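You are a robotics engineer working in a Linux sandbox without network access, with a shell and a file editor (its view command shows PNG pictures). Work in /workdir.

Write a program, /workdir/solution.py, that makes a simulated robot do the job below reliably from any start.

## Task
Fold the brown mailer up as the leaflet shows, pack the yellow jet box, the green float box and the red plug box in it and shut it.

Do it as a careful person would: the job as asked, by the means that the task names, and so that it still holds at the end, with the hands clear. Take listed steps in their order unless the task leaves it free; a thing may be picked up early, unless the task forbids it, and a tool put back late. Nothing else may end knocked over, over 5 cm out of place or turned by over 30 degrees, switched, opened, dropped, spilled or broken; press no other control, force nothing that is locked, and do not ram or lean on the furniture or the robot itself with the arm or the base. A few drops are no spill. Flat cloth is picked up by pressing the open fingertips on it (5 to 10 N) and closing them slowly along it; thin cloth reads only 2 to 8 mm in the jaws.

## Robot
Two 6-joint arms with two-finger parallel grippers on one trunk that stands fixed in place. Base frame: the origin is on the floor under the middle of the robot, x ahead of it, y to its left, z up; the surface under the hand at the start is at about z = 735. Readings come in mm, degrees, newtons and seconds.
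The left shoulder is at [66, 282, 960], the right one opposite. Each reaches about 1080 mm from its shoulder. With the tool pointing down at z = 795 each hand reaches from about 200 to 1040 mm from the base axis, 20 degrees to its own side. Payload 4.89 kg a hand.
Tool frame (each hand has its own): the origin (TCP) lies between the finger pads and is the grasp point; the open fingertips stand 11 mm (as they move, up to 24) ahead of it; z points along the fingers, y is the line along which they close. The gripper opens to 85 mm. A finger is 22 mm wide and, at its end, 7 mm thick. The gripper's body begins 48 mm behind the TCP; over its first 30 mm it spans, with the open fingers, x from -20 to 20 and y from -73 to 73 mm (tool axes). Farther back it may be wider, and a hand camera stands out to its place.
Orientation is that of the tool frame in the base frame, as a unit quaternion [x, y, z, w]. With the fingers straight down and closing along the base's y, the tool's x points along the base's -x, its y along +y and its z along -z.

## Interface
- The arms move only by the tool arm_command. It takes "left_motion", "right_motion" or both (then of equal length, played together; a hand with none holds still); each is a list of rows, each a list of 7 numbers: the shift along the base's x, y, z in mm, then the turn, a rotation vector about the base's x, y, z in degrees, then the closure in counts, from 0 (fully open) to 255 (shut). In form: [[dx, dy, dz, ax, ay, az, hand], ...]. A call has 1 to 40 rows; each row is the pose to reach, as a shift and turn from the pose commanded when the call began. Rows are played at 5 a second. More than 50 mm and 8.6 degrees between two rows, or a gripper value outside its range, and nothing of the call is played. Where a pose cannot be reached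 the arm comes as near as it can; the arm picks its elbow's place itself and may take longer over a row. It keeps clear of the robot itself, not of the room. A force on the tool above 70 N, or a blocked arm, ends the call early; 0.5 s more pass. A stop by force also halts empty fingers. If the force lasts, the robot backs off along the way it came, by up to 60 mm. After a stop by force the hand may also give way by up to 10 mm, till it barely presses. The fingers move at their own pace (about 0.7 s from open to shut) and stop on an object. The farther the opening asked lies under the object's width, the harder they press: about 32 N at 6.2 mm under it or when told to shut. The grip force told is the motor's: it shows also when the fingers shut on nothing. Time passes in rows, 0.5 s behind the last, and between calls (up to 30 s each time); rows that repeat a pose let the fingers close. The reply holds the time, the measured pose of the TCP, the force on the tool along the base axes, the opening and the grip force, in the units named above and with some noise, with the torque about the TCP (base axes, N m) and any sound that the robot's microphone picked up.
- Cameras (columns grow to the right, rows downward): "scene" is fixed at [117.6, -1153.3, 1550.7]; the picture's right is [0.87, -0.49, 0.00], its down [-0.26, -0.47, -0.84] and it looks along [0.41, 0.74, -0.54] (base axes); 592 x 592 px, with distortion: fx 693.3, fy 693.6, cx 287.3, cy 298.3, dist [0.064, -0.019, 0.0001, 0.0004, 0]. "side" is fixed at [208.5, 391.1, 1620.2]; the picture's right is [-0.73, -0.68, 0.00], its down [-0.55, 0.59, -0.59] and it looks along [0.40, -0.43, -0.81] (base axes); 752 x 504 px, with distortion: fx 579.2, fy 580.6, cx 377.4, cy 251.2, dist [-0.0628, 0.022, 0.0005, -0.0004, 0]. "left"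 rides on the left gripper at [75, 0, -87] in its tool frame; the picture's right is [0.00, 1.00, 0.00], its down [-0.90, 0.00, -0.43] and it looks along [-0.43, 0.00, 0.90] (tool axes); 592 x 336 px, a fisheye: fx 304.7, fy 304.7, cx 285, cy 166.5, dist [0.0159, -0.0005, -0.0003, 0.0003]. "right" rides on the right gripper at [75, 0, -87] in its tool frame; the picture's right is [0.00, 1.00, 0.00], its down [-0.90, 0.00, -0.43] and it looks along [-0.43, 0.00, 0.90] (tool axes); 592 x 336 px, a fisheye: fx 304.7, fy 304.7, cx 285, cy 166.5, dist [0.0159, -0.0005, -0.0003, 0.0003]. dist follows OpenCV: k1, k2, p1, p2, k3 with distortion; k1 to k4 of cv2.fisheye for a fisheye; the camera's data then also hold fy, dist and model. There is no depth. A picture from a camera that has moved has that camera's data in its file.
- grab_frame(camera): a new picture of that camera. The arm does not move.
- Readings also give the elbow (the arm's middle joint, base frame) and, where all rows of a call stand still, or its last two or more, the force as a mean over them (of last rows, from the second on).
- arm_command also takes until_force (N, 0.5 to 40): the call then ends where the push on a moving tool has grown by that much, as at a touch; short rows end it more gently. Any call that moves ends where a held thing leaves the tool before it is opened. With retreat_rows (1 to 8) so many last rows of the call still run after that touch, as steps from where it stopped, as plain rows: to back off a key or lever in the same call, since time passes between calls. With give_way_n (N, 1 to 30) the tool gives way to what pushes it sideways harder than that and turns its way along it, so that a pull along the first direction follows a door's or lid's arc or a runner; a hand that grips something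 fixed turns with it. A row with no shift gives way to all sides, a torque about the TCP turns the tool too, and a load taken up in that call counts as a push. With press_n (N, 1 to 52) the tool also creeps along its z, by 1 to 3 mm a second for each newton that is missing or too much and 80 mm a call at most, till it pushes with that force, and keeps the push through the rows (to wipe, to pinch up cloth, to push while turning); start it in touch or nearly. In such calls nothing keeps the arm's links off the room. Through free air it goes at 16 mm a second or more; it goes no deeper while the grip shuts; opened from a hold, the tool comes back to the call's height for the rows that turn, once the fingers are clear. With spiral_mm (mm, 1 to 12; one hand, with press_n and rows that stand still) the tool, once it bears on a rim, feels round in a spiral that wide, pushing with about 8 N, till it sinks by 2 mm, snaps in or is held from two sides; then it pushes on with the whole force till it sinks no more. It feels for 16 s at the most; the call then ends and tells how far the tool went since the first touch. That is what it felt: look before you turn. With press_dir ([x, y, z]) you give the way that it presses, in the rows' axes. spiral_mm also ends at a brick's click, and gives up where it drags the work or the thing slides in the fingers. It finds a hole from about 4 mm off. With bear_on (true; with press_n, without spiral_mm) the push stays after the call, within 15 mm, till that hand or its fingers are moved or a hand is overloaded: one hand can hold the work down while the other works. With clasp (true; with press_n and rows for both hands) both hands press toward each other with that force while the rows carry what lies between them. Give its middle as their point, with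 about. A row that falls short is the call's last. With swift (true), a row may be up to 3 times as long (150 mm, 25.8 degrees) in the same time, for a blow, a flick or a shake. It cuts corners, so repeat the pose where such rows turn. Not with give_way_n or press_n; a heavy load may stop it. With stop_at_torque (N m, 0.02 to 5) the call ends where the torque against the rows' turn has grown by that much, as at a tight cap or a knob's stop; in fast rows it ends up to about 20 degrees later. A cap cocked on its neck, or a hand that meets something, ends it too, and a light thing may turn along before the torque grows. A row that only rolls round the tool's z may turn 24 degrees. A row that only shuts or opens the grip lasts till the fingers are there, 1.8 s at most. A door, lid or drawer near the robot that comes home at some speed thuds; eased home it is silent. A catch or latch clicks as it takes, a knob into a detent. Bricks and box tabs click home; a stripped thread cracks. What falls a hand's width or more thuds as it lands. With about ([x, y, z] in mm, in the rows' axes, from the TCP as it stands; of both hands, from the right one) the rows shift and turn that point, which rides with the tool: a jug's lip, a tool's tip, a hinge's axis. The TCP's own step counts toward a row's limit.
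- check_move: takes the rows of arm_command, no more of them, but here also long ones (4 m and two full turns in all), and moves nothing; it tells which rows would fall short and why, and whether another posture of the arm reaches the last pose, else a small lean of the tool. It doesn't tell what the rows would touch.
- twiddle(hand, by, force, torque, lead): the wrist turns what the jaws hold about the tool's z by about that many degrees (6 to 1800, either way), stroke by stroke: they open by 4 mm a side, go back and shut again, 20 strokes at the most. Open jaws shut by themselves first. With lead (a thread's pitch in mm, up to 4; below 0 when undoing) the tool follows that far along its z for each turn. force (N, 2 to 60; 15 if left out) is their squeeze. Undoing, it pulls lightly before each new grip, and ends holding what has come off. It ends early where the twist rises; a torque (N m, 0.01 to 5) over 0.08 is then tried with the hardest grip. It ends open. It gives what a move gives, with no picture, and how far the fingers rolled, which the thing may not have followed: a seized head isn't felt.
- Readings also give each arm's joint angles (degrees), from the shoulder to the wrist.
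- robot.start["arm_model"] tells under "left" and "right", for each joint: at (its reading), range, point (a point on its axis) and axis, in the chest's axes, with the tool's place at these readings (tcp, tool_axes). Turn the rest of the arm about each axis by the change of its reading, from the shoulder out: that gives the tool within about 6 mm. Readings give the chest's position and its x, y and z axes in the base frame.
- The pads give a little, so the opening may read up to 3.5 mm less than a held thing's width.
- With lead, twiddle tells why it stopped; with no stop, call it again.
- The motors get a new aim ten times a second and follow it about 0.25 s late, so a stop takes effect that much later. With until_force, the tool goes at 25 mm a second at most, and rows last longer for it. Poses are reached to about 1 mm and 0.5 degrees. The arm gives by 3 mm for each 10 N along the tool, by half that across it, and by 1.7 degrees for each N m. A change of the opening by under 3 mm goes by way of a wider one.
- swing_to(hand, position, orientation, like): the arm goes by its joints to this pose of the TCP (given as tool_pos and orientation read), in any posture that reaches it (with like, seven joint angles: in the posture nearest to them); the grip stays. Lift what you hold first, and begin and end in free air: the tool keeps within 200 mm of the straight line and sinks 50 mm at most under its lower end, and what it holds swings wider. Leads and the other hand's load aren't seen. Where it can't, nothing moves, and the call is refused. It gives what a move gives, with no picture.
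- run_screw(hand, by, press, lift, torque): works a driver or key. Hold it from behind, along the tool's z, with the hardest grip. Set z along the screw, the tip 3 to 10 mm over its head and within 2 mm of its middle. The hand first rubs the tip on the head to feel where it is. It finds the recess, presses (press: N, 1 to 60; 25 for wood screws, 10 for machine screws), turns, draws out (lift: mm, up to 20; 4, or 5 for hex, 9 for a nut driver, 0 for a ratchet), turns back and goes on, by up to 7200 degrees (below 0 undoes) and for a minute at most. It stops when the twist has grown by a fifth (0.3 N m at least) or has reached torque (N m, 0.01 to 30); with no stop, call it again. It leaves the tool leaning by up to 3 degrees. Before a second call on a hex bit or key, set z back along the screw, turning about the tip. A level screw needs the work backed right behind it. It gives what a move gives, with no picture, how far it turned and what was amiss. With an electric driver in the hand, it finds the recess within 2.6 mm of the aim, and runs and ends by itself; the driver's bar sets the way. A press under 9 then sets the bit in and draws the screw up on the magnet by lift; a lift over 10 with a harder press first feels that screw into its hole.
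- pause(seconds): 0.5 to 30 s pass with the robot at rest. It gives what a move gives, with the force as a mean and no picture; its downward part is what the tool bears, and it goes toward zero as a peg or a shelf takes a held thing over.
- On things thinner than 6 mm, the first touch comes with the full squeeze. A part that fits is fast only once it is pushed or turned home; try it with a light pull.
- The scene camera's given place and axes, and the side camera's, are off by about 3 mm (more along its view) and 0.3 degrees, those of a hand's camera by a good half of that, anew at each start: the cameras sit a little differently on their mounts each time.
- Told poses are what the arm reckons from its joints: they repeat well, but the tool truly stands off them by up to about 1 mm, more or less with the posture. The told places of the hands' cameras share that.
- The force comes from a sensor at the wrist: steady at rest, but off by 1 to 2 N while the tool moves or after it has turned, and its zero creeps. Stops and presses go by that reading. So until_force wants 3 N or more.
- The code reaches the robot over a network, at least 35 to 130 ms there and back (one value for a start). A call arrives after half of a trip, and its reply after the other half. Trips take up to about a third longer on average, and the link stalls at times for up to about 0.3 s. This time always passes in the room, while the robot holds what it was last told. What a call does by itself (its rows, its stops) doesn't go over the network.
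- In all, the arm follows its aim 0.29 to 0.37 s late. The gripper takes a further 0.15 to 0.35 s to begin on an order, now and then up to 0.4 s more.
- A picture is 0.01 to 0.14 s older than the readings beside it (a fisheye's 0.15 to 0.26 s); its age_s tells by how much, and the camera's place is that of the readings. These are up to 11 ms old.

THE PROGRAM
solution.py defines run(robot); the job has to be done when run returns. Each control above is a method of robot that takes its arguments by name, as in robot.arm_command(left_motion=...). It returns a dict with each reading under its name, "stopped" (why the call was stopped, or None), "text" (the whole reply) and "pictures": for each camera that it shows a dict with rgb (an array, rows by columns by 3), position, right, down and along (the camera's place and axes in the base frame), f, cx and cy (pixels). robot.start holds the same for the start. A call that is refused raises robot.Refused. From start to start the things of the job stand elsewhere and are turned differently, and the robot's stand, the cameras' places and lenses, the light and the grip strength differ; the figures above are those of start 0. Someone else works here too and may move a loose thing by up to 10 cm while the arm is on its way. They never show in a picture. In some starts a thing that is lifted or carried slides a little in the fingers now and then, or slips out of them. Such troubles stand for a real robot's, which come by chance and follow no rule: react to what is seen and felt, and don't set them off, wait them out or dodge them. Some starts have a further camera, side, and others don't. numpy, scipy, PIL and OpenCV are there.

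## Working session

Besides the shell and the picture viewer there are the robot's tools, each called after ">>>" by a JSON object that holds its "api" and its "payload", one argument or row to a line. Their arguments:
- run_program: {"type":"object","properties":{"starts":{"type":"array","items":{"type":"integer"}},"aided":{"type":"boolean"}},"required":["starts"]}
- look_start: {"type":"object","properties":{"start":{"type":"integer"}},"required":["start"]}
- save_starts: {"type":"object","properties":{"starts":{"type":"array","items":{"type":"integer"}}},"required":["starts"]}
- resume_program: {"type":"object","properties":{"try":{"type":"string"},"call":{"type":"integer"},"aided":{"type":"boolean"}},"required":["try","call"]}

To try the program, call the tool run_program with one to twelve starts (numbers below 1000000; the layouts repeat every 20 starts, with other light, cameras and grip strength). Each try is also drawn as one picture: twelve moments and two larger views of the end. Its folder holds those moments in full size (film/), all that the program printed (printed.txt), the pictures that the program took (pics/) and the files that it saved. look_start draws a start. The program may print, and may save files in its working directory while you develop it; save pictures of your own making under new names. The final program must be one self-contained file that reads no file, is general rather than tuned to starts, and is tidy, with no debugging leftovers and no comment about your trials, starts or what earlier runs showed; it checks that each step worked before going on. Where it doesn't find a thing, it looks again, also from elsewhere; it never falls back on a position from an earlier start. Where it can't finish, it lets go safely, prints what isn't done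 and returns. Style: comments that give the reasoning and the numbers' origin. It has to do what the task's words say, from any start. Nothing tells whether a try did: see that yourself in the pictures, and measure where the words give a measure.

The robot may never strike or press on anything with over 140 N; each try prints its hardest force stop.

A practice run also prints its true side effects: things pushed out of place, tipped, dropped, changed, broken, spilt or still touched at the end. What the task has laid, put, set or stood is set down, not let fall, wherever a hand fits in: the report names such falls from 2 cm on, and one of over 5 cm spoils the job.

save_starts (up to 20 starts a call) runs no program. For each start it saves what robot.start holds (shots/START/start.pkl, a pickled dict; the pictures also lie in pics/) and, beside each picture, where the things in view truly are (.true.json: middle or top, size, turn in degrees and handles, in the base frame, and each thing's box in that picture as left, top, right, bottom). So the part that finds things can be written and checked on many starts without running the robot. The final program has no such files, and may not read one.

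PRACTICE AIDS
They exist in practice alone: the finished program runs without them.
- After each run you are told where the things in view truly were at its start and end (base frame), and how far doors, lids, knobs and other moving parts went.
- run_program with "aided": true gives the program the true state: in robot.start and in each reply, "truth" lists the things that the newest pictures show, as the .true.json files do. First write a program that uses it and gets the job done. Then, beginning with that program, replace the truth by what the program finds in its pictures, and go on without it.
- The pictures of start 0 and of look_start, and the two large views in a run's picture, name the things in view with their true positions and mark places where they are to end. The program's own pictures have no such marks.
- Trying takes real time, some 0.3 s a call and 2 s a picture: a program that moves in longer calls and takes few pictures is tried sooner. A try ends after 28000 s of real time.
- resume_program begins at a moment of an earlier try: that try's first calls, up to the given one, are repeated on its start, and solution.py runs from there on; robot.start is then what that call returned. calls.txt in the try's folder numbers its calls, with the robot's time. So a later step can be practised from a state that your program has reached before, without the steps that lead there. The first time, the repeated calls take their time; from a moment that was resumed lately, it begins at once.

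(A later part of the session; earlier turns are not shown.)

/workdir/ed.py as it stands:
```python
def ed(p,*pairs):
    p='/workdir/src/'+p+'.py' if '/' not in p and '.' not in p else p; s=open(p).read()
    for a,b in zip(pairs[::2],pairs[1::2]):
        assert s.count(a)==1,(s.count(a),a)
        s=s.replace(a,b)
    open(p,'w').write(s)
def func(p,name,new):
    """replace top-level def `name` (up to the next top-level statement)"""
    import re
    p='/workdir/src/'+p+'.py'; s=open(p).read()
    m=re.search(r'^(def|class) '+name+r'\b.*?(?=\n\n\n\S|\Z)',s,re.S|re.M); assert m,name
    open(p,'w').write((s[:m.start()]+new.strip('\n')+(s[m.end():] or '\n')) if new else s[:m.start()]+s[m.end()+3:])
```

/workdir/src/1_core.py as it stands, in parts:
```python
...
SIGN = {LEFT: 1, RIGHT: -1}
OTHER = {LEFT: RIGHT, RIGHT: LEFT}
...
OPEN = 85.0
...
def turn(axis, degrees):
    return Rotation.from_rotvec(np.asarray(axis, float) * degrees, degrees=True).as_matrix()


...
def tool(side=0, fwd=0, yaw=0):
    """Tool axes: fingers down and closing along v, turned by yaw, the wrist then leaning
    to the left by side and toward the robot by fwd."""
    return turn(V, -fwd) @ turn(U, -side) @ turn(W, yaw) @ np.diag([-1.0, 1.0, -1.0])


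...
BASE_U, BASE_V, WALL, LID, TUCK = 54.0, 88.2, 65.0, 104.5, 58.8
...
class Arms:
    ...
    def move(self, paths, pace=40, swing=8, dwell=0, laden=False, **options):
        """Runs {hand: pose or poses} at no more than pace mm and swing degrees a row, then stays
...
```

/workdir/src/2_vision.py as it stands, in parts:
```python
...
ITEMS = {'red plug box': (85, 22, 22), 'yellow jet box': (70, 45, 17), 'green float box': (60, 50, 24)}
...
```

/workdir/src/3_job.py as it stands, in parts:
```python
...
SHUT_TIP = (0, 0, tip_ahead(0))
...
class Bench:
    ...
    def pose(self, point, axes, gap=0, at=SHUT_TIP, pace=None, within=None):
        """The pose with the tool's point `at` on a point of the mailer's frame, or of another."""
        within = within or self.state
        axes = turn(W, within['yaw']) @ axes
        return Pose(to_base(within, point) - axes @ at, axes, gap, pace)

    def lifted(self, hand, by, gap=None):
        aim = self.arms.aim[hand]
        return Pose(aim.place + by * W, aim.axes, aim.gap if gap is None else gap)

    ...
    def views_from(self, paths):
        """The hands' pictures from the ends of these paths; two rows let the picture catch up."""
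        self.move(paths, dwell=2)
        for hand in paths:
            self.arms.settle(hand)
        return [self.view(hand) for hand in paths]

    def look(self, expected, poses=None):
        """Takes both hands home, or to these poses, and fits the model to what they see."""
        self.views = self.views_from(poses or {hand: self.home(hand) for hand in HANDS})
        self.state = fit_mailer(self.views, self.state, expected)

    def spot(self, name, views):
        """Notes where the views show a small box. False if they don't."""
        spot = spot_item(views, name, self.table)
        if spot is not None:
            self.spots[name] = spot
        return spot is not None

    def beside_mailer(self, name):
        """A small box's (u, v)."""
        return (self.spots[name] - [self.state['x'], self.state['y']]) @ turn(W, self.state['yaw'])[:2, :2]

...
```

```bash
cd /workdir && sed -n 381,740p src/3_job.py; cat src/4_run.py
```

```text
    b.move({hand: edge(0, pushed)}, pace=3)
    b.move({hand: [edge(a, pushed) for a in range(5, 51, 5)]}, dwell=1)
    # Let down again, it stays about 20 degrees up, and the finger gets under it.
    b.move({hand: [edge(a, r) for a, r in ((42, 56), (34, 56), (26, 56), (20, 58), (18, 66))]})
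    b.move({hand: [finger(286, 6), finger(277, 6)]
            + [edge(a, 56, 0, np.interp(a, [20, 90], [15, 24])) for a in range(30, 91, 10)]})
    b.move({hand: [finger(hinge + HALF, 34.5, gap=gap) for gap in range(62, 13, -12)] + [held(0, WALL + LID)]})
    b.pinch_card(hand, 'the tuck')
    b.move({hand: [held(a, WALL + LID - min(a / 45, 2)) for a in np.arange(7.5, 136, 7.5)]}, dwell=20)
    b.move({hand: [held(a, WALL + LID - 1) for a in range(127, 76, -7)]})
    b.move({hand: b.lifted(hand, 0, 50)}, dwell=2)
    b.move({each: b.lifted(each, 45) for each in HANDS})
    b.look({'back': 70, 'tuck': 10})
    b.require('back', 50, 110)


def front_push(b, angle, radius=None):
    """The shut fingers' far edge behind the front wall. Beyond 132 degrees the wall pushes back
    hard, so the aim goes deeper by what the arm gives."""
    s = -SIGN[b.holder]
    point = on_wall(-1, angle, radius or np.interp(angle, [-10, 60], [60, 54]),
                    s * np.interp(angle, [90, 120], [25, 0]))
    return b.pose(point - 0.35 * max(angle - 132, 0) * W,
                  tool(s * np.interp(angle, [20, 100], [0, 8]), np.interp(angle, [60, 130], [25, 10])),
                  at=(-11, 0, SHUT_TIP[2]))


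def back_push(b, angle, radius=54):
    """The shut fingers behind the back wall, reaching in from the left under the lid's wing."""
    axes = tool(np.interp(angle, [92, 120], [48, 12]), np.interp(angle, [65, 95, 115, 146], [-38, -30, -24, 0]))
    behind = HALF + tip_reach(axes, np.array([sin(angle), 0, -cos(angle)]))
    point = on_wall(1, angle, radius, np.interp(angle, [90, 122], [66, 0]), behind)
    return b.pose(point - 0.35 * max(angle - 132, 0) * W, axes)


def raise_front_wall(b):
    """The front wall overhangs the table, so a finger lifts it from below."""
    b.holder = b.near_hand()
    hand, s = OTHER[b.holder], -SIGN[b.holder]
    b.move({hand: [b.pose([-145, s * 50, 100], tool(0, 25)), b.pose([-138, s * 25, -17], tool(0, 25)),
                   front_push(b, -14, 62)],
            b.holder: landing(b, [10, -s * 35], tool(-s * 35))})
    b.move({hand: [front_push(b, a) for a in range(0, 91, 10)]}, dwell=3)
    b.move({hand: [front_push(b, a) for a in range(80, 29, -10)] + [front_push(b, 30, 80)]})
    b.move({each: b.lifted(each, 55) for each in HANDS})
    b.look({'front': 45})
    b.require('front', 30, 110)


def square_wall(b, wall):
    """Bends the back or front wall far enough over that it springs back to upright."""
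    if wall == 'back':
        push, first, b.holder = back_push, 62, RIGHT
        way_in = [b.pose([20, 190, 100], tool(30)), b.pose([125, 175, 70], tool(48, -30)), back_push(b, 45, 65)]
        way_out = [b.pose([125, 90, 55], tool(48, -30)), b.pose([120, 175, 65], tool(40, -20))]
    else:
        push, first, b.holder = front_push, 26, b.near_hand()
        way_out = [b.pose([-120, -SIGN[b.holder] * 45, 100], tool(0, 18))]
        way_in = way_out + [front_push(b, 25, 75)]
    hand, most = OTHER[b.holder], 160 + min(2 * b.attempt, 5)
    b.move({hand: way_in, b.holder: hold_side_flap(b)})
    b.move({hand: [push(b, a) for a in range(first, 135, 6)]}, pace=20)
    b.move({hand: [push(b, a) for a in np.linspace(138, most, 10)]}, dwell=20)
    b.move({hand: [push(b, a) for a in range(most - 5, 69, -9)]}, pace=20)
    b.move({hand: way_out})
    lift_spread(b, b.holder)
    # Bent so far, the wall presses its ears on the side flaps, and they stay bent back.
    b.look({wall: 91, f'left {wall} ear': -35, f'right {wall} ear': -35})
    b.require(wall, 86 - 3 * b.attempt, 105)


def fold_ears(b, hand):
    """Sweeps one side's two ears in, the shut fingers low behind each."""
    s = SIGN[hand]

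    def behind(end, angle, radius=38, w=14, clear=0):
        along = np.array([-end * sin(angle), s * cos(angle), 0])
        normal = np.array([end * cos(angle), s * sin(angle), 0])
        if end > 0:     # leaning out under the wing, and not back toward the leaflet
            axes = tool(s * np.interp(angle, [-50, 0, 60, 130], [42, 52, 52, 30]),
                        np.interp(angle, [-50, 20, 110], [-12, 0, 16]))
        else:
            axes = tool(s * np.interp(angle, [-50, 30], [5, 32]), np.interp(angle, [-20, 60, 140], [18, 8, 0]))
        return b.pose([end * BASE_U, s * EAR_V, w] + radius * along
                      + (HALF + tip_reach(axes, normal) + clear) * normal, axes)

    hold_front_wall(b, OTHER[hand])
    for end in (1, -1):
        axes = turn(W, -b.state['yaw']) @ behind(end, -50).axes
        b.move({hand: [b.pose([end * 105, s * 160, 75], axes), b.pose([end * 112, s * 105, 18], axes),
                       behind(end, -50, 40, clear=2)]})
        b.move({hand: [behind(end, a) for a in range(-32, 161, 16)]}, dwell=10)
        b.move({hand: [behind(end, a) for a in (140, 120, 100)]
                + [behind(end, 85, clear=3), behind(end, 80, w=30, clear=25),
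                   b.pose([end * 20, s * 170, 60], tool(s * 35))]})
    free_front_wall(b, OTHER[hand])
    b.look({f'{hand} back ear': 90, f'{hand} front ear': 90})
    for ear in ('back ear', 'front ear'):
        b.require(f'{hand} {ear}', 55, 135)


def roll_side_wall(b, hand):
    """Lifts the side flap by its edge like the tuck, raises it against the ears, rolls its inner
    half over them between the jaws, and presses the tabs home with the palm."""
    s = SIGN[hand]

    def nail(v, w, lean=0, gap=0):      # the back of the inner finger's tip
        return b.pose([3, s * v, w], tool(s * lean), gap, (0, -s * (gap / 2 + 7), tip_ahead(gap)))

    def edge(angle, radius):
        return nail(RIDGE_V + radius * cos(angle) + 2.2 * sin(angle), HALF + radius * sin(angle) - 2.2 * cos(angle))

    def astride(w, lean, gap):          # the outer finger's pad keeps the outer wall upright
        return b.pose([3, s * 90.2, w], tool(s * lean), gap, pad(gap, s))

    def palm(w, gap, v=89.5, lean=0, fwd=34):       # tilted so that the palm meets the wall's top
        return b.pose([15, s * v, w], turn(U, -s * lean) @ tool(0, fwd), gap, pad(gap, s))

    if hand in b.locked:
        return
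    pushed, clicks = 61.5 - b.attempt / 2, b.arms.clicks
    hold_front_wall(b, OTHER[hand])
    b.move({hand: [nail(232, 40), nail(229, 8), edge(0, 72)]})
    b.move({hand: edge(0, pushed)}, pace=3)
    b.move({hand: [edge(a, pushed) for a in range(6, 61, 6)]}, dwell=1)
    b.move({hand: [edge(a, 63) for a in (52, 44, 36, 28)] + [edge(22, 66), edge(20, 76)]})
    b.move({hand: [nail(*row) for row in (
        (228, 12, 30), (214, 11, 40), (202, 22, 42), (192, 40, 45), (180, 57, 48), (165, 73, 50, 15),
        (147, 86, 52, 30))]})
    b.move({hand: [nail(129, 95, 54, 45), nail(110, 100, 55, 60), nail(92, 101, 55, 62)]})
    b.move({hand: astride(42, 55, 62)}, pace=12)
    b.move({hand: [astride(50, 30, 52), astride(52, 10, 42)]}, swing=6)
    b.move({hand: [astride(42, 3, 38), astride(36, 0, 32)]}, pace=5, swing=4)
    # The jaws go down wide and shut on the way up; else they would jam the tabs on the floor.
    b.move({hand: [palm(38, 36, 91.5), palm(22, 36, 93, -3)]}, pace=8)
    for gaps in ((32, 28, 24), (20, 16, 12.5)):
        b.move({hand: [palm(26.5 - gap / 8, gap, 88.5 + gap / 8, 1.5 - gap / 8) for gap in np.repeat(gaps, 2)]})
    # A hard squeeze brings the tabs over their slots; only a light one lets them be pushed down.
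    for w in (-3, -6, -9):      # about 38 to 52 N
        b.move({hand: [palm(25, 8.5), palm(19, 8.5)]}, pace=4)
        b.move({hand: b.lifted(hand, 0, 3)}, dwell=4)
        b.move({hand: [palm(19, 8.5)] * 3 + [palm(w, 8.5)]}, pace=4, dwell=6)
        b.move({hand: palm(11, 8.5)}, pace=6)
        if b.arms.clicks > clicks:
            b.locked.add(hand)
            break
        b.move({hand: [palm(11, 12.5)] * 3 + [palm(25, 12.5)]}, pace=4)
    b.move({hand: b.lifted(hand, 0, 24)}, dwell=2)
    if hand in b.locked:        # they click 1 mm short of home; a push on the inner edge seats them
        b.move({hand: [palm(w, 30, 108, -10) for w in (18, 0, 0, 0, 0, 0, 22)]}, pace=4)
    b.move({hand: [palm(40, 24, 97), palm(100, 24, 97, fwd=10)]})
    free_front_wall(b, OTHER[hand])
    b.look({f'{hand} {part}': 90 for part in ('outer', 'top', 'inner')})
    if hand not in b.locked:
        raise Setback('its tabs did not click')
    b.require(f'{hand} outer', 80, 100)


# Side by side the three boxes leave the fingers no room, so the green one goes on the yellow one.
# All keep clear of the walls, where the wings and the tuck come down.
SLOTS = {'red plug box': (3, -27, CARD), 'yellow jet box': (3, 17, CARD), 'green float box': (3, 17, CARD + 17)}


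def draw_aside(b, hand, name, goal):
    """A fallen box may lie too near a wall for the jaws. A fingertip on it draws it to v = goal."""
    s = SIGN[hand]
    b.move({OTHER[hand]: b.pose([-10, -s * 260, 185], tool(-s * 25), OPEN)})
    for _ in range(2):
        b.spot(name, b.views_from({hand: b.pose([-10, b.beside_mailer(name)[1], 135], tool(), OPEN)}))
    u, v = b.beside_mailer(name)
    way = np.sign(goal - v)
    u = min(u, -2) if abs(v) > BASE_V else np.clip(u, -15, -2)      # the wrist has to clear the lid
    above, below = (b.pose([u, v, w], tool(way * 15, 0, -s * 90), at=(way * s * 11, 0, SHUT_TIP[2]))
                    for w in (110, 8))
    b.move({hand: [b.lifted(hand, 0, 0)] * 4 + [above]})
    if b.move({hand: below}, pace=5, until_force=5):
        pressed = b.lifted(hand, -2)
        along = turn(W, b.state['yaw']) @ V * np.clip(goal - v, -80, 80)
        b.move({hand: [pressed, pressed._replace(place=pressed.place + along)]}, pace=5, until_force=25)
    b.move({hand: b.lifted(hand, 90)})
    b.look({})


def set_in(b, hand, name, way_in):
    """Carries the held box along a way and sets it in its slot, or else takes it out again."""
    b.move({hand: way_in}, pace=30, laden=True)
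    if not set_down(b, hand, name, SLOTS[name]):
        b.move({hand: over_wall(b, hand, name)[::-1]}, pace=30, laden=True)
        raise Setback(f'the {name} does not go down into the mailer')
    b.packed.add(name)
    b.move({hand: b.pose([-30, SLOTS[name][1], 115], tool(), b.arms.aim[hand].gap)})
    b.look({})


def over_wall(b, hand, name):
    s, (u, v, _), above = SIGN[hand], SLOTS[name], RIM + 15
    return [carrying(b, name, point) for point in (
        (0, s * 215, 35), (-5, s * 190, above), (-5, v, above), (u, v, above - 5))]


def carry_in(b, hand, name):
    """The box travels low and round the lid's wing, and rises only beside the wall."""
    u, v = b.beside_mailer(name)
    round_wing = u, SIGN[hand] * max(abs(v), 225)
    b.move({hand: b.pose([*round_wing, 185], tool(), OPEN)})
    item = pick(b, hand, name)
    set_in(b, hand, name, [carrying(b, name, [0, 0, 35], item), carrying(b, name, [*round_wing, 35]),
                           *over_wall(b, hand, name)])


def reseat(b, hand, name):
    """Takes up a box that has fallen into the mailer, to set it down properly."""
    u, v, floor = SLOTS[name]
    view, = b.views_from({hand: b.pose([-10, v, 130], tool(), OPEN)})
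    found = fit_item(view, b.state, name, b.spots[name], floor)
    if found is None or abs(wrap(found[2] - b.state['yaw'], 180)) > 20:
        raise Setback(f'the {name} lies askew in the mailer')
    item, gap = frame(*found), ITEMS[name][1] + 9
    b.move({hand: carrying(b, name, [0, 0, RIM + 10], item, gap)})
    grip(b, hand, name, item, floor, gap)
    set_in(b, hand, name, [carrying(b, name, [0, 0, floor + 30], item), carrying(b, name, [u, v, floor + 30])])


def pack(b, name):
    """Goes on until the box has been set down in the mailer and is seen there. A fallen one that the
    jaws can't get at may stay, if it is clear of where the wings come down."""
    for tries in range(7):
        if not b.spot(name, b.views):
            seen = b.spot(name, scan_table(b))
            b.let_go()
            b.look({})
            if not seen:
                raise Setback(f'the {name} was not found')
        hand, (u, v) = hand_for(b, name), b.beside_mailer(name)
        to_slot = SLOTS[name][1] - v
        if abs(u) > 75 or abs(v) > 168:
            carry_in(b, hand, name)
        elif abs(v) > BASE_V:
            draw_aside(b, hand, name, np.sign(v) * 190)
        elif name in b.packed or (tries + b.attempt > 3 and abs(v) < 70 - ITEMS[name][1] / 2):
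            return
        elif abs(to_slot) > 7:      # a box that leans on another needs a longer stroke
            draw_aside(b, hand, name, np.clip(SLOTS[name][1] + tries * to_slot, -30, 30))
        else:
            reseat(b, hand, name)
    raise Setback(f'the {name} does not lie well in the mailer')


def fold_wing(b, hand):
    """Sweeps a wing in while the other hand pinches the lid, which would else fold instead."""
    s, other = SIGN[hand], OTHER[hand]

    def behind(angle, radius=42, clear=0, w=122):
        along, normal = np.array([-sin(angle), s * cos(angle), 0]), np.array([cos(angle), s * sin(angle), 0])
        axes = tool(s * np.interp(angle, [0, 90, 150], [50, 45, 25]), np.interp(angle, [0, 60, 150], [0, 5, 38]))
        return b.pose([61, s * WING_V, w] + radius * along + (HALF + tip_reach(axes, normal) + clear) * normal, axes)

    b.holder, way_in, most = other, over_lid(b, other), 162 + min(3 * b.attempt, 6)
    b.move({other: way_in + [b.pose([64, 0, 164], tool(0, 0, s * 90), OPEN, pace=25)]})
    b.pinch_card(other, 'the lid')
    b.move({hand: [behind(0, 100, 18, 140), behind(0, 42, 18)]})
    b.move({hand: [behind(a) for a in (15, 30, 45)]}, pace=15)
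    b.move({hand: [behind(a) for a in (*range(60, 136, 15), 145, most - 5, most)]}, dwell=15)
    b.move({hand: [behind(a) for a in (145, 130, 115, 100)] + [behind(85, clear=3), behind(80, clear=35, w=130)]})
    b.move({other: b.lifted(other, 0, 60)})
    b.move({other: way_in[::-1], hand: b.home(hand)})
    b.look({f'{hand} wing': 90})
    b.require(f'{hand} wing', 80, 115)


LID_HINGE = np.array([59, 0, 66.3])     # the ears let the back wall lean out by about 5 degrees


def lid_open(b):
    return 180 - b.state['back'] - b.state['lid']


def on_tuck(lid, fold, radius):
    """A point of the tuck, with the lid `lid` degrees open and the tuck folded by `fold`."""
    return (LID_HINGE + LID * np.array([-cos(lid), 0, sin(lid)])
            + radius * np.array([-cos(lid - fold), 0, sin(lid - fold)]))


def fold_tuck(b):
    """Twists the pinched tuck over, the lid leaning back to spare the wrist. It is left short of
    square on purpose: its spring against the front wall is what keeps the lid shut."""
    hand = b.near_hand()
    s = SIGN[hand]

    def held(lid, fold, gap=0, radius=33):
        return b.pose(on_tuck(lid, fold, radius), tool(0, 90 - lid + fold, -s * 90), gap)

    hold_ridge(b, OTHER[hand])
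    b.move({hand: over_lid(b, hand) + [held(lid_open(b), b.state['tuck'], OPEN)._replace(pace=25)]})
    b.pinch_card(hand, 'the tuck')
    b.move({hand: [held(*row) for row in np.linspace((97, 16), (142, 122), 11)]}, dwell=12)
    b.move({hand: [held(*row) for row in np.linspace((135, 112), (105, 72), 5)]})
    b.move({hand: held(105, 72, 40)})
    b.move({hand: [held(105, 72, 40, 100), b.pose([-10, s * 170, 225], tool(s * 10, 20, -s * 30), 40)]})
    lift_spread(b, OTHER[hand])
    b.look({'lid': -18, 'tuck': 67})
    b.require('tuck', 50, 100)


def shut_lid(b):
    """The open jaws straddle lid and tuck like a V, which holds the tuck curled in past the front
    wall while the lid swings down. Then one finger presses the lid flat."""
    hand, start, tuck = b.near_hand(), lid_open(b), b.state['tuck']
    s = SIGN[hand]

    def astride(down, fold, gap=38, above=0):
        lid = np.interp(down, [0, 76, 90], [start, 36, 22])     # at 36 degrees the tuck nears the rim
        fwd = np.clip(57 - lid, above / 2.5 - 18, 22)
        to_lid, to_tuck = max(90 - lid - fwd, 0), 90 - fold + lid + fwd
        radius = 32 if to_tuck > 60 else min(32, gap * cos(to_lid) / sin(to_lid + to_tuck) - 2)
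        point = on_tuck(lid, fold, radius) + (HALF + above) * np.array([sin(lid - fold), 0, cos(lid - fold)])
        return b.pose(point, tool(0, fwd, -s * 90), gap, pad(gap, -s))

    def press(lid, fwd=0, gap=80):
        return b.pose(LID_HINGE + [-66 * cos(lid), 0, 66 * sin(lid) + HALF], tool(0, fwd, -s * 90), gap, pad(gap, s))

    hold_ridge(b, OTHER[hand])
    b.move({hand: over_lid(b, hand)[:2]})
    if start > 36:
        b.move({hand: [astride(0, tuck, 56, above) for above in (50, 25)]})
        b.move({hand: [astride(0, tuck, 56, 4)]
                + [astride(*row) for row in np.linspace((0, tuck, 56), (6, 104, 56), 4)[1:]]}, pace=8)
        b.move({hand: [astride(*row) for row in (
            (12, 108, 50), (15, 108, 50), (18, 110, 44), (21, 110, 44), (24, 112), (27, 112))]})
        b.move({hand: [astride(down, 114) for down in (*range(34, 77, 7), 82, 86, 90)]}, pace=10)
        b.move({hand: [press(21, 18, 48), press(20, 14, 58), press(19, 9, 69), press(18, 5)]}, dwell=3)
    else:
        b.move({hand: [press(60), press(40), press(25)]})
    b.move({hand: [press(lid) for lid in (15, 10, 5, 0, -4)]}, dwell=10)
    b.move({hand: b.lifted(hand, 60)}, pace=10)
    lift_spread(b, OTHER[hand])
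    b.look({'lid': 90, 'tuck': 90})
    if lid_open(b) < 20:        # from above, the side walls hide a lid that stands a little ajar
        b.look({}, {each: b.pose([0, way * 210, 70], tool(way * 55), 40) for each, way in SIGN.items()})
        b.move({each: b.home(each) for each in HANDS})
    if lid_open(b) > 5:
        raise Setback(f'it stands {lid_open(b):.0f} degrees open')
    b.require('tuck', 78, 125)      # outside the front wall it would stand off at about 67


STEPS = [
    ('lay the blank ready', lay_ready),
    ('raise the back wall', raise_back_wall),
    ('raise the front wall', raise_front_wall),
    *((f'square the {wall} wall', partial(square_wall, wall=wall)) for wall in ('back', 'front')),
    *((f'fold the {hand} ears in', partial(fold_ears, hand=hand)) for hand in (LEFT, RIGHT)),
    *((f'lock the {hand} side wall', partial(roll_side_wall, hand=hand)) for hand in (RIGHT, LEFT)),
    *((f'pack the {name}', partial(pack, name=name)) for name in SLOTS),
    *((f'fold the {hand} wing', partial(fold_wing, hand=hand)) for hand in (RIGHT, LEFT)),
    ('fold the tuck', fold_tuck),
    ('shut the lid', shut_lid)]


def run(robot):
    b = Bench(robot)
    for index, (name, step) in enumerate(STEPS):
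        for b.attempt in range(6):
            try:
                if b.attempt:
                    b.let_go()
                if b.attempt and index:
                    b.look({crease: b.state.get(crease, 0) for crease in CREASES})
                step(b)
                break
            except Setback as setback:
                print(f'Could not {name}: {setback}')
        else:
            with suppress(Setback):
                b.let_go()
            print('Not done:', ', '.join(name for name, _ in STEPS[index:]))
            return
    print('The mailer is folded, packed and shut.')
```

```bash
cd /workdir && cat build.sh dev/harness.py dev/drop.py pk.sh ed.py
```

```text
# build.sh            -> clean solution.py ;  build.sh "cfg python" -> with harness
cat src/1_core.py src/2_vision.py src/3_job.py src/4_run.py > solution.py
if [ -n "$1" ]; then printf '\n_RESUME=None;_LAST=99;_ABORT=1;_SKIP=()\n%s\n' "$1" >> solution.py; cat dev/harness.py $2 >> solution.py; fi
python3 -m py_compile solution.py && wc -l solution.py

# ---------------- dev harness
import sys as _sys, pickle as _pk, time as _tm
_F=open('log.txt','w'); _N={'call':0,'pic':0,'look':0}; _T={}; _OLD={}; _B=[]; _T0=_tm.time(); _LOOKS=[]
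def _say(*a): print(*a,file=_F,flush=True)
def _short(n):
    w=n.split(); return {'front':'F','back':'B','lid':'Lid','tuck':'T'}[n] if len(w)==1 else w[0][0].upper()+''.join(x[0] for x in w[1:])
def _truth(o):
    for t in o.get('truth',[]):
        n=t['name']
        if 'now' in t: _T[n[13:].replace('wall top','top').replace(' wall','').replace('lid wing','wing').replace(' flap','')]=t['now']
        elif n=='brown mailer': _T.update(x=t['centre'][0],y=t['centre'][1],yaw=wrap(t['yaw']+90),tilt=t['tilt'])
        elif n in ITEMS: _T[n]=(*t['centre'],t['yaw'],t['tilt'])
    ch={k:v for k,v in _T.items() if (v!=_OLD.get(k) if k in ITEMS else abs(v-_OLD.get(k,0))>(1.5 if k in PANELS else .8))}; _OLD.update(ch)
    return ' '.join(f'{k[:3]}={[round(x) for x in v]}'.replace(' ','') if k in ITEMS else f'{_short(k) if k in PANELS else k}={v:.0f}' for k,v in ch.items())
def _where():
    f=_sys._getframe(2)
    while f.f_code.co_name in('_send','move','pinch','view','views_from','<listcomp>','arm_command','grab_frame'): f=f.f_back
    return f'{f.f_code.co_name[:12]}+{f.f_lineno-f.f_code.co_firstlineno}'
class _Rob:
    def __init__(s,r): s.r=r; s.Refused=r.Refused; s.start=r.start
    def arm_command(s,**k):
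        _N['call']+=1; o=s.r.arm_command(**k); b=_B[0]; t=f"{_N['call']} {_where()} t={o['t']:.0f}"; st=b.state or frame(0,0); A=turn(W,st['yaw'])
        for h in HANDS:
            if h+'_motion' not in k and not o['stopped']: continue
            p=np.array(o[h+'_tool_pos']); z=Rotation.from_quat(o[h+'_orientation']).as_matrix()[:,2]; aim=b.arms.aim[h].place+k.get(h+'_motion',[[0,0,0]])[-1][:3]
            t+=f" |{h[0]}{np.round((p+24*z-to_base(st,[0,0,0]))@A).astype(int).tolist()} e{np.round((p-aim)@A,1).tolist()} F{np.round(np.array(o[h+'_wrist_force'])@A).astype(int).tolist()} o{o[h+'_opening']}".replace(', ',',')
        if o['stopped']: t+=' STOP:'+str(o['stopped'])[:70]
        for ln in o['text'].split('\n'):
            if not ln.startswith(('t:','left_','right_','chest','stopped','stops so far','left joints allow','right joints allow')): t+=' TXT:'+ln[:150]
        _say(t,_truth(o)); return o
    def grab_frame(s,camera):
        _N['call']+=1; o=s.r.grab_frame(camera=camera); o['pictures'][camera]['n']=_N['pic']; t=_truth(o)
        if t: _say(_N['call'],'pic',_N['pic'],t)
        _N['pic']+=1; return o
    def __getattr__(s,n):
        def f(**k): _N['call']+=1; o=getattr(s.r,n)(**k); _say(_N['call'],n,_truth(o)); return o
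        return f
def _rec(kind,views,**k):
    _LOOKS.append(dict(kind=kind,pics=[v.picture.get('n') for v in views],truth=dict(_T),colours=_B[0].colours,**k)); _pk.dump(_LOOKS,open('looks.pkl','wb'))
def _report(views,st):
    e=' '.join(f"{k}{wrap(st[k]-_T[k]):+.1f}" if k in _T else f'{k}={st[k]:.1f}' for k in('x','y','yaw'))
    e+=' '+' '.join(f"{_short(k)}={st[k]:.0f}"+(f"/{_T[k]:.0f}" if k in _T else '') for k in PANELS if k in st and abs(st[k]-_T.get(k,0))>(4 if _T else 8))
    _say('LOOK',[v.picture.get('n') for v in views],e,f'misfit={misfit(views,st):.3f}')
_fm=fit_mailer
def fit_mailer(views,state,expected,*a,**k):
    st=_fm(views,state,expected,*a,**k); _rec('look',views,state=dict(state),expected=expected,result=st); _report(views,st); return st
_fo=fit_outline
def fit_outline(views,state,doubt,*a,**k):
    st=_fo(views,state,doubt,*a,**k); who=_sys._getframe(1).f_code.co_name
    if who in('survey','lay_ready','calibrate','locate_blank'):
        _rec(who,views,state=dict(state),doubt=doubt,result=st); _report(views,st)
        if who=='calibrate': _say('MOUNT',[[round(st[h,k],2) for k in range(6)] for h in HANDS])
    return st
_fi=fit_item
def fit_item(view,state,name,near,*a,**k):
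    r=_fi(view,state,name,near,*a,**k); _rec('item',[view],state=dict(state),name=name,near=near,result=r); t=_T.get(name)
    _say('ITEM',view.picture.get('n'),name[:3],r if r is None or t is None else np.round([r[0]-t[0],r[1]-t[1],wrap(r[2]-t[3],180)],1)); return r
_init=Bench.__init__
def _binit(b,robot):
    _B.append(b)
    if _RESUME: robot.start={**robot.start,'pictures':{}}
    _init(b,robot)
    if _RESUME:
        d=_pk.load(open(f'/workdir/runs/{_RESUME[0]}/step{_RESUME[1]}.pkl','rb')); _N['call']=d.pop('call')
        b.arms.aim={h:Pose(*p) for h,p in d.pop('aim').items()}; _T.update(d.pop('truth')); d['views']=[View(c,p,d['colours'][c]) for c,p in d['views']]; b.__dict__.update(d)
Bench.__init__=_binit
def _wrap(i,name,step):
    def f(b):
        if _RESUME and i<_RESUME[1] or i in _SKIP: return
        if i>_LAST: raise SystemExit(0)
        _say(f"STEP {i} {name} try {b.attempt} call {_N['call']} real {_tm.time()-_T0:.0f}")
        if not b.attempt:
            d={k:v for k,v in b.__dict__.items() if k not in('robot','arms','move','attempt')}
            _pk.dump(dict(d,views=[(v.camera,v.picture) for v in b.views],call=_N['call'],aim={h:tuple(p) for h,p in b.arms.aim.items()},truth=dict(_T)),open(f'step{i}.pkl','wb'))
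        try: step(b)
        except Setback as e:
            _say('SETBACK',name,e); _N['sb']=_N.get('sb',0)+1
            if _N['sb']>=_ABORT: print('ABORT',name,e); b.robot.grab_frame(camera='scene'); raise SystemExit(0)
            raise
    return name,f
STEPS=[_wrap(i,*x) for i,x in enumerate(STEPS)]
_run=run
def run(robot): _truth(robot.start); _run(_Rob(robot))
_ci=carry_in
def carry_in(b,hand,name):
    if name[:3] not in _DROP: return _ci(b,hand,name)
    v=_DROP[name[:3]]; s=SIGN[hand]; fu,fv=b.beside_mailer(name); rw=fu,s*max(abs(fv),225)
    b.move({hand: b.pose([*rw, 185], tool(), OPEN)}); item=pick(b,hand,name)
    b.move({hand:[carrying(b,name,[0,0,35],item)]+[carrying(b,name,p) for p in((*rw,35),(0,s*215,35),(-5,s*190,83),(-5,v,83))]},pace=30,laden=True)
    _DROP.pop(name[:3]); b.move({hand:b.lifted(hand,0,ITEMS[name][1]+15)},dwell=3); b.move({hand:b.lifted(hand,15)}); raise Setback('DROPPED')
d=${1:-$(ls -d runs/* | tail -1)}; grep "STEP\|SETB\|draw_aside+1[3-9]\|set_down+9\|STOP\|TXT\|None\|carry_in+5.*=\[" $d/log.txt | sed 's/ e\[[^]]*\]//g; s/|[lr]\[-1[01],-*[12][569][0-9],18[0-9]\][^o]*o[0-9.]*//; s/STOP:.\{31\}\(.\{16\}\).\{23\}/STOP:\1/; s/ real.*//' | cut -c1-190
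def ed(p,*pairs):
    p='/workdir/src/'+p+'.py' if '/' not in p and '.' not in p else p; s=open(p).read()
    for a,b in zip(pairs[::2],pairs[1::2]):
        assert s.count(a)==1,(s.count(a),a)
        s=s.replace(a,b)
    open(p,'w').write(s)
def func(p,name,new):
    """replace top-level def `name` (up to the next top-level statement)"""
    import re
    p='/workdir/src/'+p+'.py'; s=open(p).read()
    m=re.search(r'^(def|class) '+name+r'\b.*?(?=\n\n\n\S|\Z)',s,re.S|re.M); assert m,name
    open(p,'w').write((s[:m.start()]+new.strip('\n')+(s[m.end():] or '\n')) if new else s[:m.start()]+s[m.end()+3:])
```

```bash
cd /workdir && python3 - <<'E'
from ed import *
func('3_job','draw_aside','''
def draw_aside(b, hand, name, goal):
    """A fallen box may lie too near a wall for the jaws. A fingertip on it draws it to v = goal."""
    s = SIGN[hand]
    b.move({OTHER[hand]: b.pose([-10, -s * 260, 185], tool(-s * 25), OPEN)})
    for _ in range(2):
        b.spot(name, b.views_from({hand: b.pose([-10, b.beside_mailer(name)[1], 135], tool(), OPEN)}))
    u, v = b.beside_mailer(name)
    # The wrist has to clear the lid, and the 22 mm wide fingers the side wall.
    if abs(v) > BASE_V:
        point, lean = (min(u, -2), v), np.sign(v) * 15
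    else:
        point, lean = (np.clip(u, -15, -2), np.clip(v, -63, 63)), 0
    above, below = (b.pose([*point, w], tool(lean, 0, -s * 90), at=(np.sign(lean) * s * 11, 0, SHUT_TIP[2]))
                    for w in (110, 8))
    b.move({hand: [b.lifted(hand, 0, 0)] * 4 + [above]})
    if b.move({hand: below}, pace=5, until_force=5):
        pressed = b.lifted(hand, -2)
        along = turn(W, b.state['yaw']) @ V * np.clip(goal - v, -80, 80)
        b.move({hand: [pressed, pressed._replace(place=pressed.place + along)]}, pace=5, until_force=25)
    b.move({hand: b.lifted(hand, 90)})
    b.look({})
''')
ed('3_job',"abs(v) < 70 - ITEMS[name][1] / 2","abs(v) < 74 - ITEMS[name][1] / 2")
E
sh build.sh "_RESUME=('033_start28',9);_ABORT=5;_DROP=dict(red=-60,yel=45,gre=35)" dev/drop.py
```

```text
1353 solution.py
```

>>> {"api": "resume_program", "payload": {
  "try": "033_start28",
  "call": 173,
  "aided": true
}}

```text
start 28: the program ran to its end; ended at 729 s after 213 calls; force stops 0; side effects: jet kit box was dropped, not set down; float box was dropped, not set down; plug box was dropped, not set down; yellow jet box was let fall 7 cm into its place; green float box was let fall 5 cm into its place; red plug box was let fall 8 cm into its place; picture: runs/039_start28/film.png
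truly, at the start (base frame, mm): brown mailer middle [613.0, -106.0, 736.0], turned -86.0 degrees; yellow jet box middle [626.0, 184.0, 743.0], turned -65.0 degrees; brown mailer inside top [616.0, -106.0, 738.0], turned -86.0 degrees; green float box middle [832.0, 306.0, 747.0], turned 103.0 degrees; red plug box middle [571.0, -452.0, 746.0], turned 82.0 degrees; brown mailer right inner wall middle [625.0, -298.0, 736.0], turned to 0.0 degrees (shut 90.0, open 0.0); brown mailer right wall top middle [623.0, -263.0, 736.0], turned to 0.0 degrees (shut 90.0, open 0.0); brown mailer right outer wall middle [620.0, -227.0, 736.0], turned to -0.0 degrees (shut 90.0, open 0.0); brown mailer right front ear middle [535.0, -221.0, 736.0], turned to -0.0 degrees (shut 90.0, open 0.0); brown mailer right back ear middle [705.0, -209.0, 736.0], turned to 0.0 degrees (shut 90.0, open 0.0); brown mailer front wall middle [527.0, -112.0, 736.0], turned to 0.0 degrees (shut 90.0, open 0.0); mailer leaflet middle [854.0, -480.0, 868.0], turned -93.0 degrees; brown mailer right lid wing middle [790.0, -196.0, 736.0], turned to 0.0 degrees (shut 90.0, open 0.0); brown mailer back wall middle [699.0, -101.0, 736.0], turned to -0.0 degrees (shut 90.0, open 0.0); brown mailer left inner wall middle [600.0, 85.0, 736.0], turned to 0.0 degrees (shut 90.0, open 0.0); brown mailer left wall top middle [602.0, 50.0, 736.0], turned to 0.0 degrees (shut 90.0, open 0.0)
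truly, at the end (base frame, mm): brown mailer middle [583.0, -43.0, 736.0], turned -90.0 degrees; yellow jet box middle [579.0, -6.0, 746.0], turned -1.0 degrees; brown mailer inside top [587.0, -43.0, 738.0], turned -90.0 degrees; green float box middle [586.0, -25.0, 767.0], turned -179.0 degrees; red plug box middle [578.0, -83.0, 749.0], turned 2.0 degrees; brown mailer left wall top middle [582.0, 42.0, 801.0], turned to 92.4 degrees (shut 90.0, open 0.0); brown mailer right wall top middle [584.0, -129.0, 801.0], turned to 90.5 degrees (shut 90.0, open 0.0); brown mailer left outer wall middle [582.0, 45.0, 769.0], turned to 89.6 degrees (shut 90.0, open 0.0); brown mailer left lid wing middle [587.0, 34.0, 775.0], turned to 89.7 degrees (shut 90.0, open 0.0); brown mailer right outer wall middle [584.0, -132.0, 769.0], turned to 89.6 degrees (shut 90.0, open 0.0); brown mailer left inner wall middle [582.0, 38.0, 769.0], turned to 87.0 degrees (shut 90.0, open 0.0); brown mailer right lid wing middle [588.0, -120.0, 775.0], turned to 90.6 degrees (shut 90.0, open 0.0); brown mailer right inner wall middle [584.0, -125.0, 769.0], turned to 88.9 degrees (shut 90.0, open 0.0); brown mailer lid middle [586.0, -43.0, 799.0], turned to 94.0 degrees (shut 90.0, open 0.0); brown mailer tuck flap middle [533.0, -44.0, 768.0], turned to 85.3 degrees (shut 90.0, open 0.0); brown mailer front wall middle [529.0, -44.0, 769.0], turned to 89.8 degrees (shut 90.0, open 0.0)
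truly, parts that move: brown mailer right inner wall turns from 90 (shut) to 0 (open) degrees: 0 at the start, 0 to 88.9 on the way, 88.9 at the end; brown mailer right wall top turns from 90 (shut) to 0 (open) degrees: 0 at the start, 0 to 90.7 on the way, 90.5 at the end; brown mailer right outer wall turns from 90 (shut) to 0 (open) degrees: -0 at the start, -0 to 89.6 on the way, 89.6 at the end; brown mailer right front ear turns from 90 (shut) to 0 (open) degrees: -0 at the start, -0 to 89.5 on the way, 89.5 at the end; brown mailer right back ear turns from 90 (shut) to 0 (open) degrees: 0 at the start, 0 to 89.5 on the way, 89.5 at the end; brown mailer front wall turns from 90 (shut) to 0 (open) degrees: 0 at the start, 0 to 89.8 on the way, 89.8 at the end; brown mailer right lid wing turns from 90 (shut) to 0 (open) degrees: 0 at the start, 0 to 160.2 on the way, 90.6 at the end; brown mailer back wall turns from 90 (shut) to 0 (open) degrees: -0 at the start, -0 to 88.4 on the way, 88.4 at the end
Could not pack the red plug box: DROPPED
Could not pack the yellow jet box: DROPPED
Could not pack the green float box: DROPPED
The mailer is folded, packed and shut.
```

```bash
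cd /workdir && grep "STEP\|SETB\|draw_aside+1[5-9]\|set_down+\|reseat\|grip\|ITEM\|STOP\|TXT\|None\|carry_in+5.*=\[" runs/039_start28/log.txt | sed 's/ e\[[^]]*\]//g; s/STOP:.\{31\}\(.\{16\}\).\{23\}/STOP:\1/; s/ real.*//' | cut -c1-170 | head -70
```

```text
STEP 9 pack the red plug box try 0 call 173
ITEM 0 red [0.5 0.6 1. ]
ITEM 1 red [ 0.9 -0.5  1. ]
181 grip+3 t=358 |r[2,-404,6] F[0,0,0] o52.4 
182 grip+5 t=360 |r[2,-404,6] F[0,0,0] o22.0 red=[572,-452,746,83,0]
184 carry_in+5 t=368 |r[-5,-60,89] F[1,-2,0] o36.8 red=[565,-109,749,2,0]
SETBACK pack the red plug box DROPPED
STEP 9 pack the red plug box try 1 call 195
202 draw_aside+15 t=396 |l[-11,260,185] F[-1,0,-1] o84.8 |r[-2,-61,25] F[0,1,2] o0.0 STOP: the force on th 
203 draw_aside+18 t=398 |r[-1,-26,24] F[0,1,4] o0.0 x=571 y=-44 red=[567,-100,751,2,16]
204 draw_aside+19 t=399 |r[-2,-27,113] F[0,0,-1] o0.0 red=[567,-104,749,2,0]
214 draw_aside+15 t=416 |l[-10,260,185] F[0,-1,0] o84.8 |r[-2,-62,25] F[0,0,1] o0.0 STOP: the force on th 
215 draw_aside+18 t=420 |r[-2,7,22] F[0,-1,0] o0.0 x=575 y=-33 red=[569,-72,749,1,90]
216 draw_aside+19 t=421 |r[-2,7,113] F[0,0,-1] o0.0 
226 draw_aside+15 t=439 |l[-10,260,185] F[-1,-1,0] o84.8 |r[-4,-41,25] F[0,0,1] o0.0 STOP: the force on th 
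227 draw_aside+18 t=441 |r[-5,-6,26] F[-3,1,6] o0.0 x=576 y=-30 red=[571,-59,753,1,123]
228 draw_aside+19 t=442 |r[-5,-7,113] F[1,0,-1] o0.0 red=[571,-68,749,1,90]
STEP 10 pack the yellow jet box try 0 call 231
ITEM 16 yel [-0.5 -0.1  1. ]
ITEM 17 yel [-1.1  0.5  1. ]
239 grip+3 t=457 |l[131,260,1] F[0,0,0] o74.8 
240 grip+5 t=459 |l[131,260,2] F[0,0,0] o44.4 yel=[709,231,744,1,0]
242 carry_in+5 t=464 |l[-5,45,85] F[0,0,-1] o60.0 yel=[573,16,746,-2,0]
SETBACK pack the yellow jet box DROPPED
STEP 10 pack the yellow jet box try 1 call 253
260 draw_aside+15 t=492 |l[-2,39,20] F[-1,0,1] o0.0 |r[-10,-260,185] F[0,-1,0] o85.2 STOP:the force on the 
261 draw_aside+18 t=494 |l[-2,18,20] F[-1,4,7] o0.0 x=578 y=-33 yel=[574,11,746,-2,0] red=[572,-72,749,1,90]
262 draw_aside+19 t=495 |l[-2,17,108] F[0,0,-1] o0.0 
272 draw_aside+15 t=513 |l[-2,38,20] F[0,0,1] o0.0 |r[-10,-260,185] F[0,-1,0] o85.2 STOP:the force on the 
273 draw_aside+18 t=515 |l[-3,-3,18] F[0,0,-1] o0.0 x=579 y=-38 yel=[576,1,756,-2,27] red=[574,-76,749,1,90]
274 draw_aside+19 t=516 |l[-2,-3,108] F[0,0,-1] o0.0 yel=[576,7,746,-2,0]
284 draw_aside+15 t=534 |l[-2,43,20] F[0,0,0] o0.0 |r[-10,-260,185] F[-1,-1,-1] o85.2 STOP:the force on the x=580
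285 draw_aside+18 t=538 |l[-2,-22,18] F[1,0,-1] o0.0 x=581 y=-42 yel=[579,-4,746,-2,0] red=[576,-81,749,1,90]
286 draw_aside+19 t=539 |l[-1,-23,108] F[0,0,0] o0.0 red=[576,-82,749,1,90]
STEP 11 pack the green float box try 0 call 289
ITEM 32 gre [-0.6  0.1  0. ]
ITEM 33 gre [-0.1  0.9  0. ]
297 grip+3 t=555 |l[250,350,5] F[0,0,1] o80.4 
298 grip+5 t=557 |l[250,350,5] F[0,1,3] o48.8 gre=[833,306,747,103,0]
300 carry_in+5 t=566 |l[-5,35,88] F[-1,-2,0] o65.6 gre=[579,-7,767,179,0]
SETBACK pack the green float box DROPPED
STEP 11 pack the green float box try 1 call 311
318 draw_aside+15 t=593 |l[-1,32,44] F[0,0,2] o0.0 |r[-10,-260,184] F[0,-1,-1] o85.2 STOP:the force on the 
319 draw_aside+18 t=594 |l[-1,18,45] F[0,2,6] o0.0 y=-43 yel=[579,-6,748,-2,4] gre=[579,-20,767,179,4]
320 draw_aside+19 t=596 |l[-1,17,132] F[0,0,-1] o0.0 yel=[579,-5,746,-2,0] gre=[579,-19,767,179,0]
324 reseat+3 t=601 |l[-10,17,130] F[-2,-3,0] o84.8 
ITEM 40 gre [-0.3 -0.1  0. ]
326 reseat+8 t=603 |l[-4,24,83] F[-2,-4,0] o58.8 
327 grip+3 t=606 |l[-4,23,24] F[0,0,-1] o58.8 
328 grip+5 t=608 |l[-4,23,25] F[0,0,0] o48.8 gre=[579,-19,767,179,1]
330 set_down+6 t=612 |l[3,17,25] F[0,0,1] o48.8 |r[-10,-195,185] F[0,-1,-1] o85.2 STOP:he force on the  gre=[586,-25,767,180,1]
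331 set_down+9 t=613 |l[3,17,25] F[0,0,0] o57.6 gre=[586,-25,767,180,0]
332 set_down+10 t=614 |l[3,18,94] F[-1,0,0] o57.6 
STEP 12 fold the right wing try 0 call 336
STEP 13 fold the left wing try 0 call 347
STEP 14 fold the tuck try 0 call 358
STEP 15 shut the lid try 0 call 369
```

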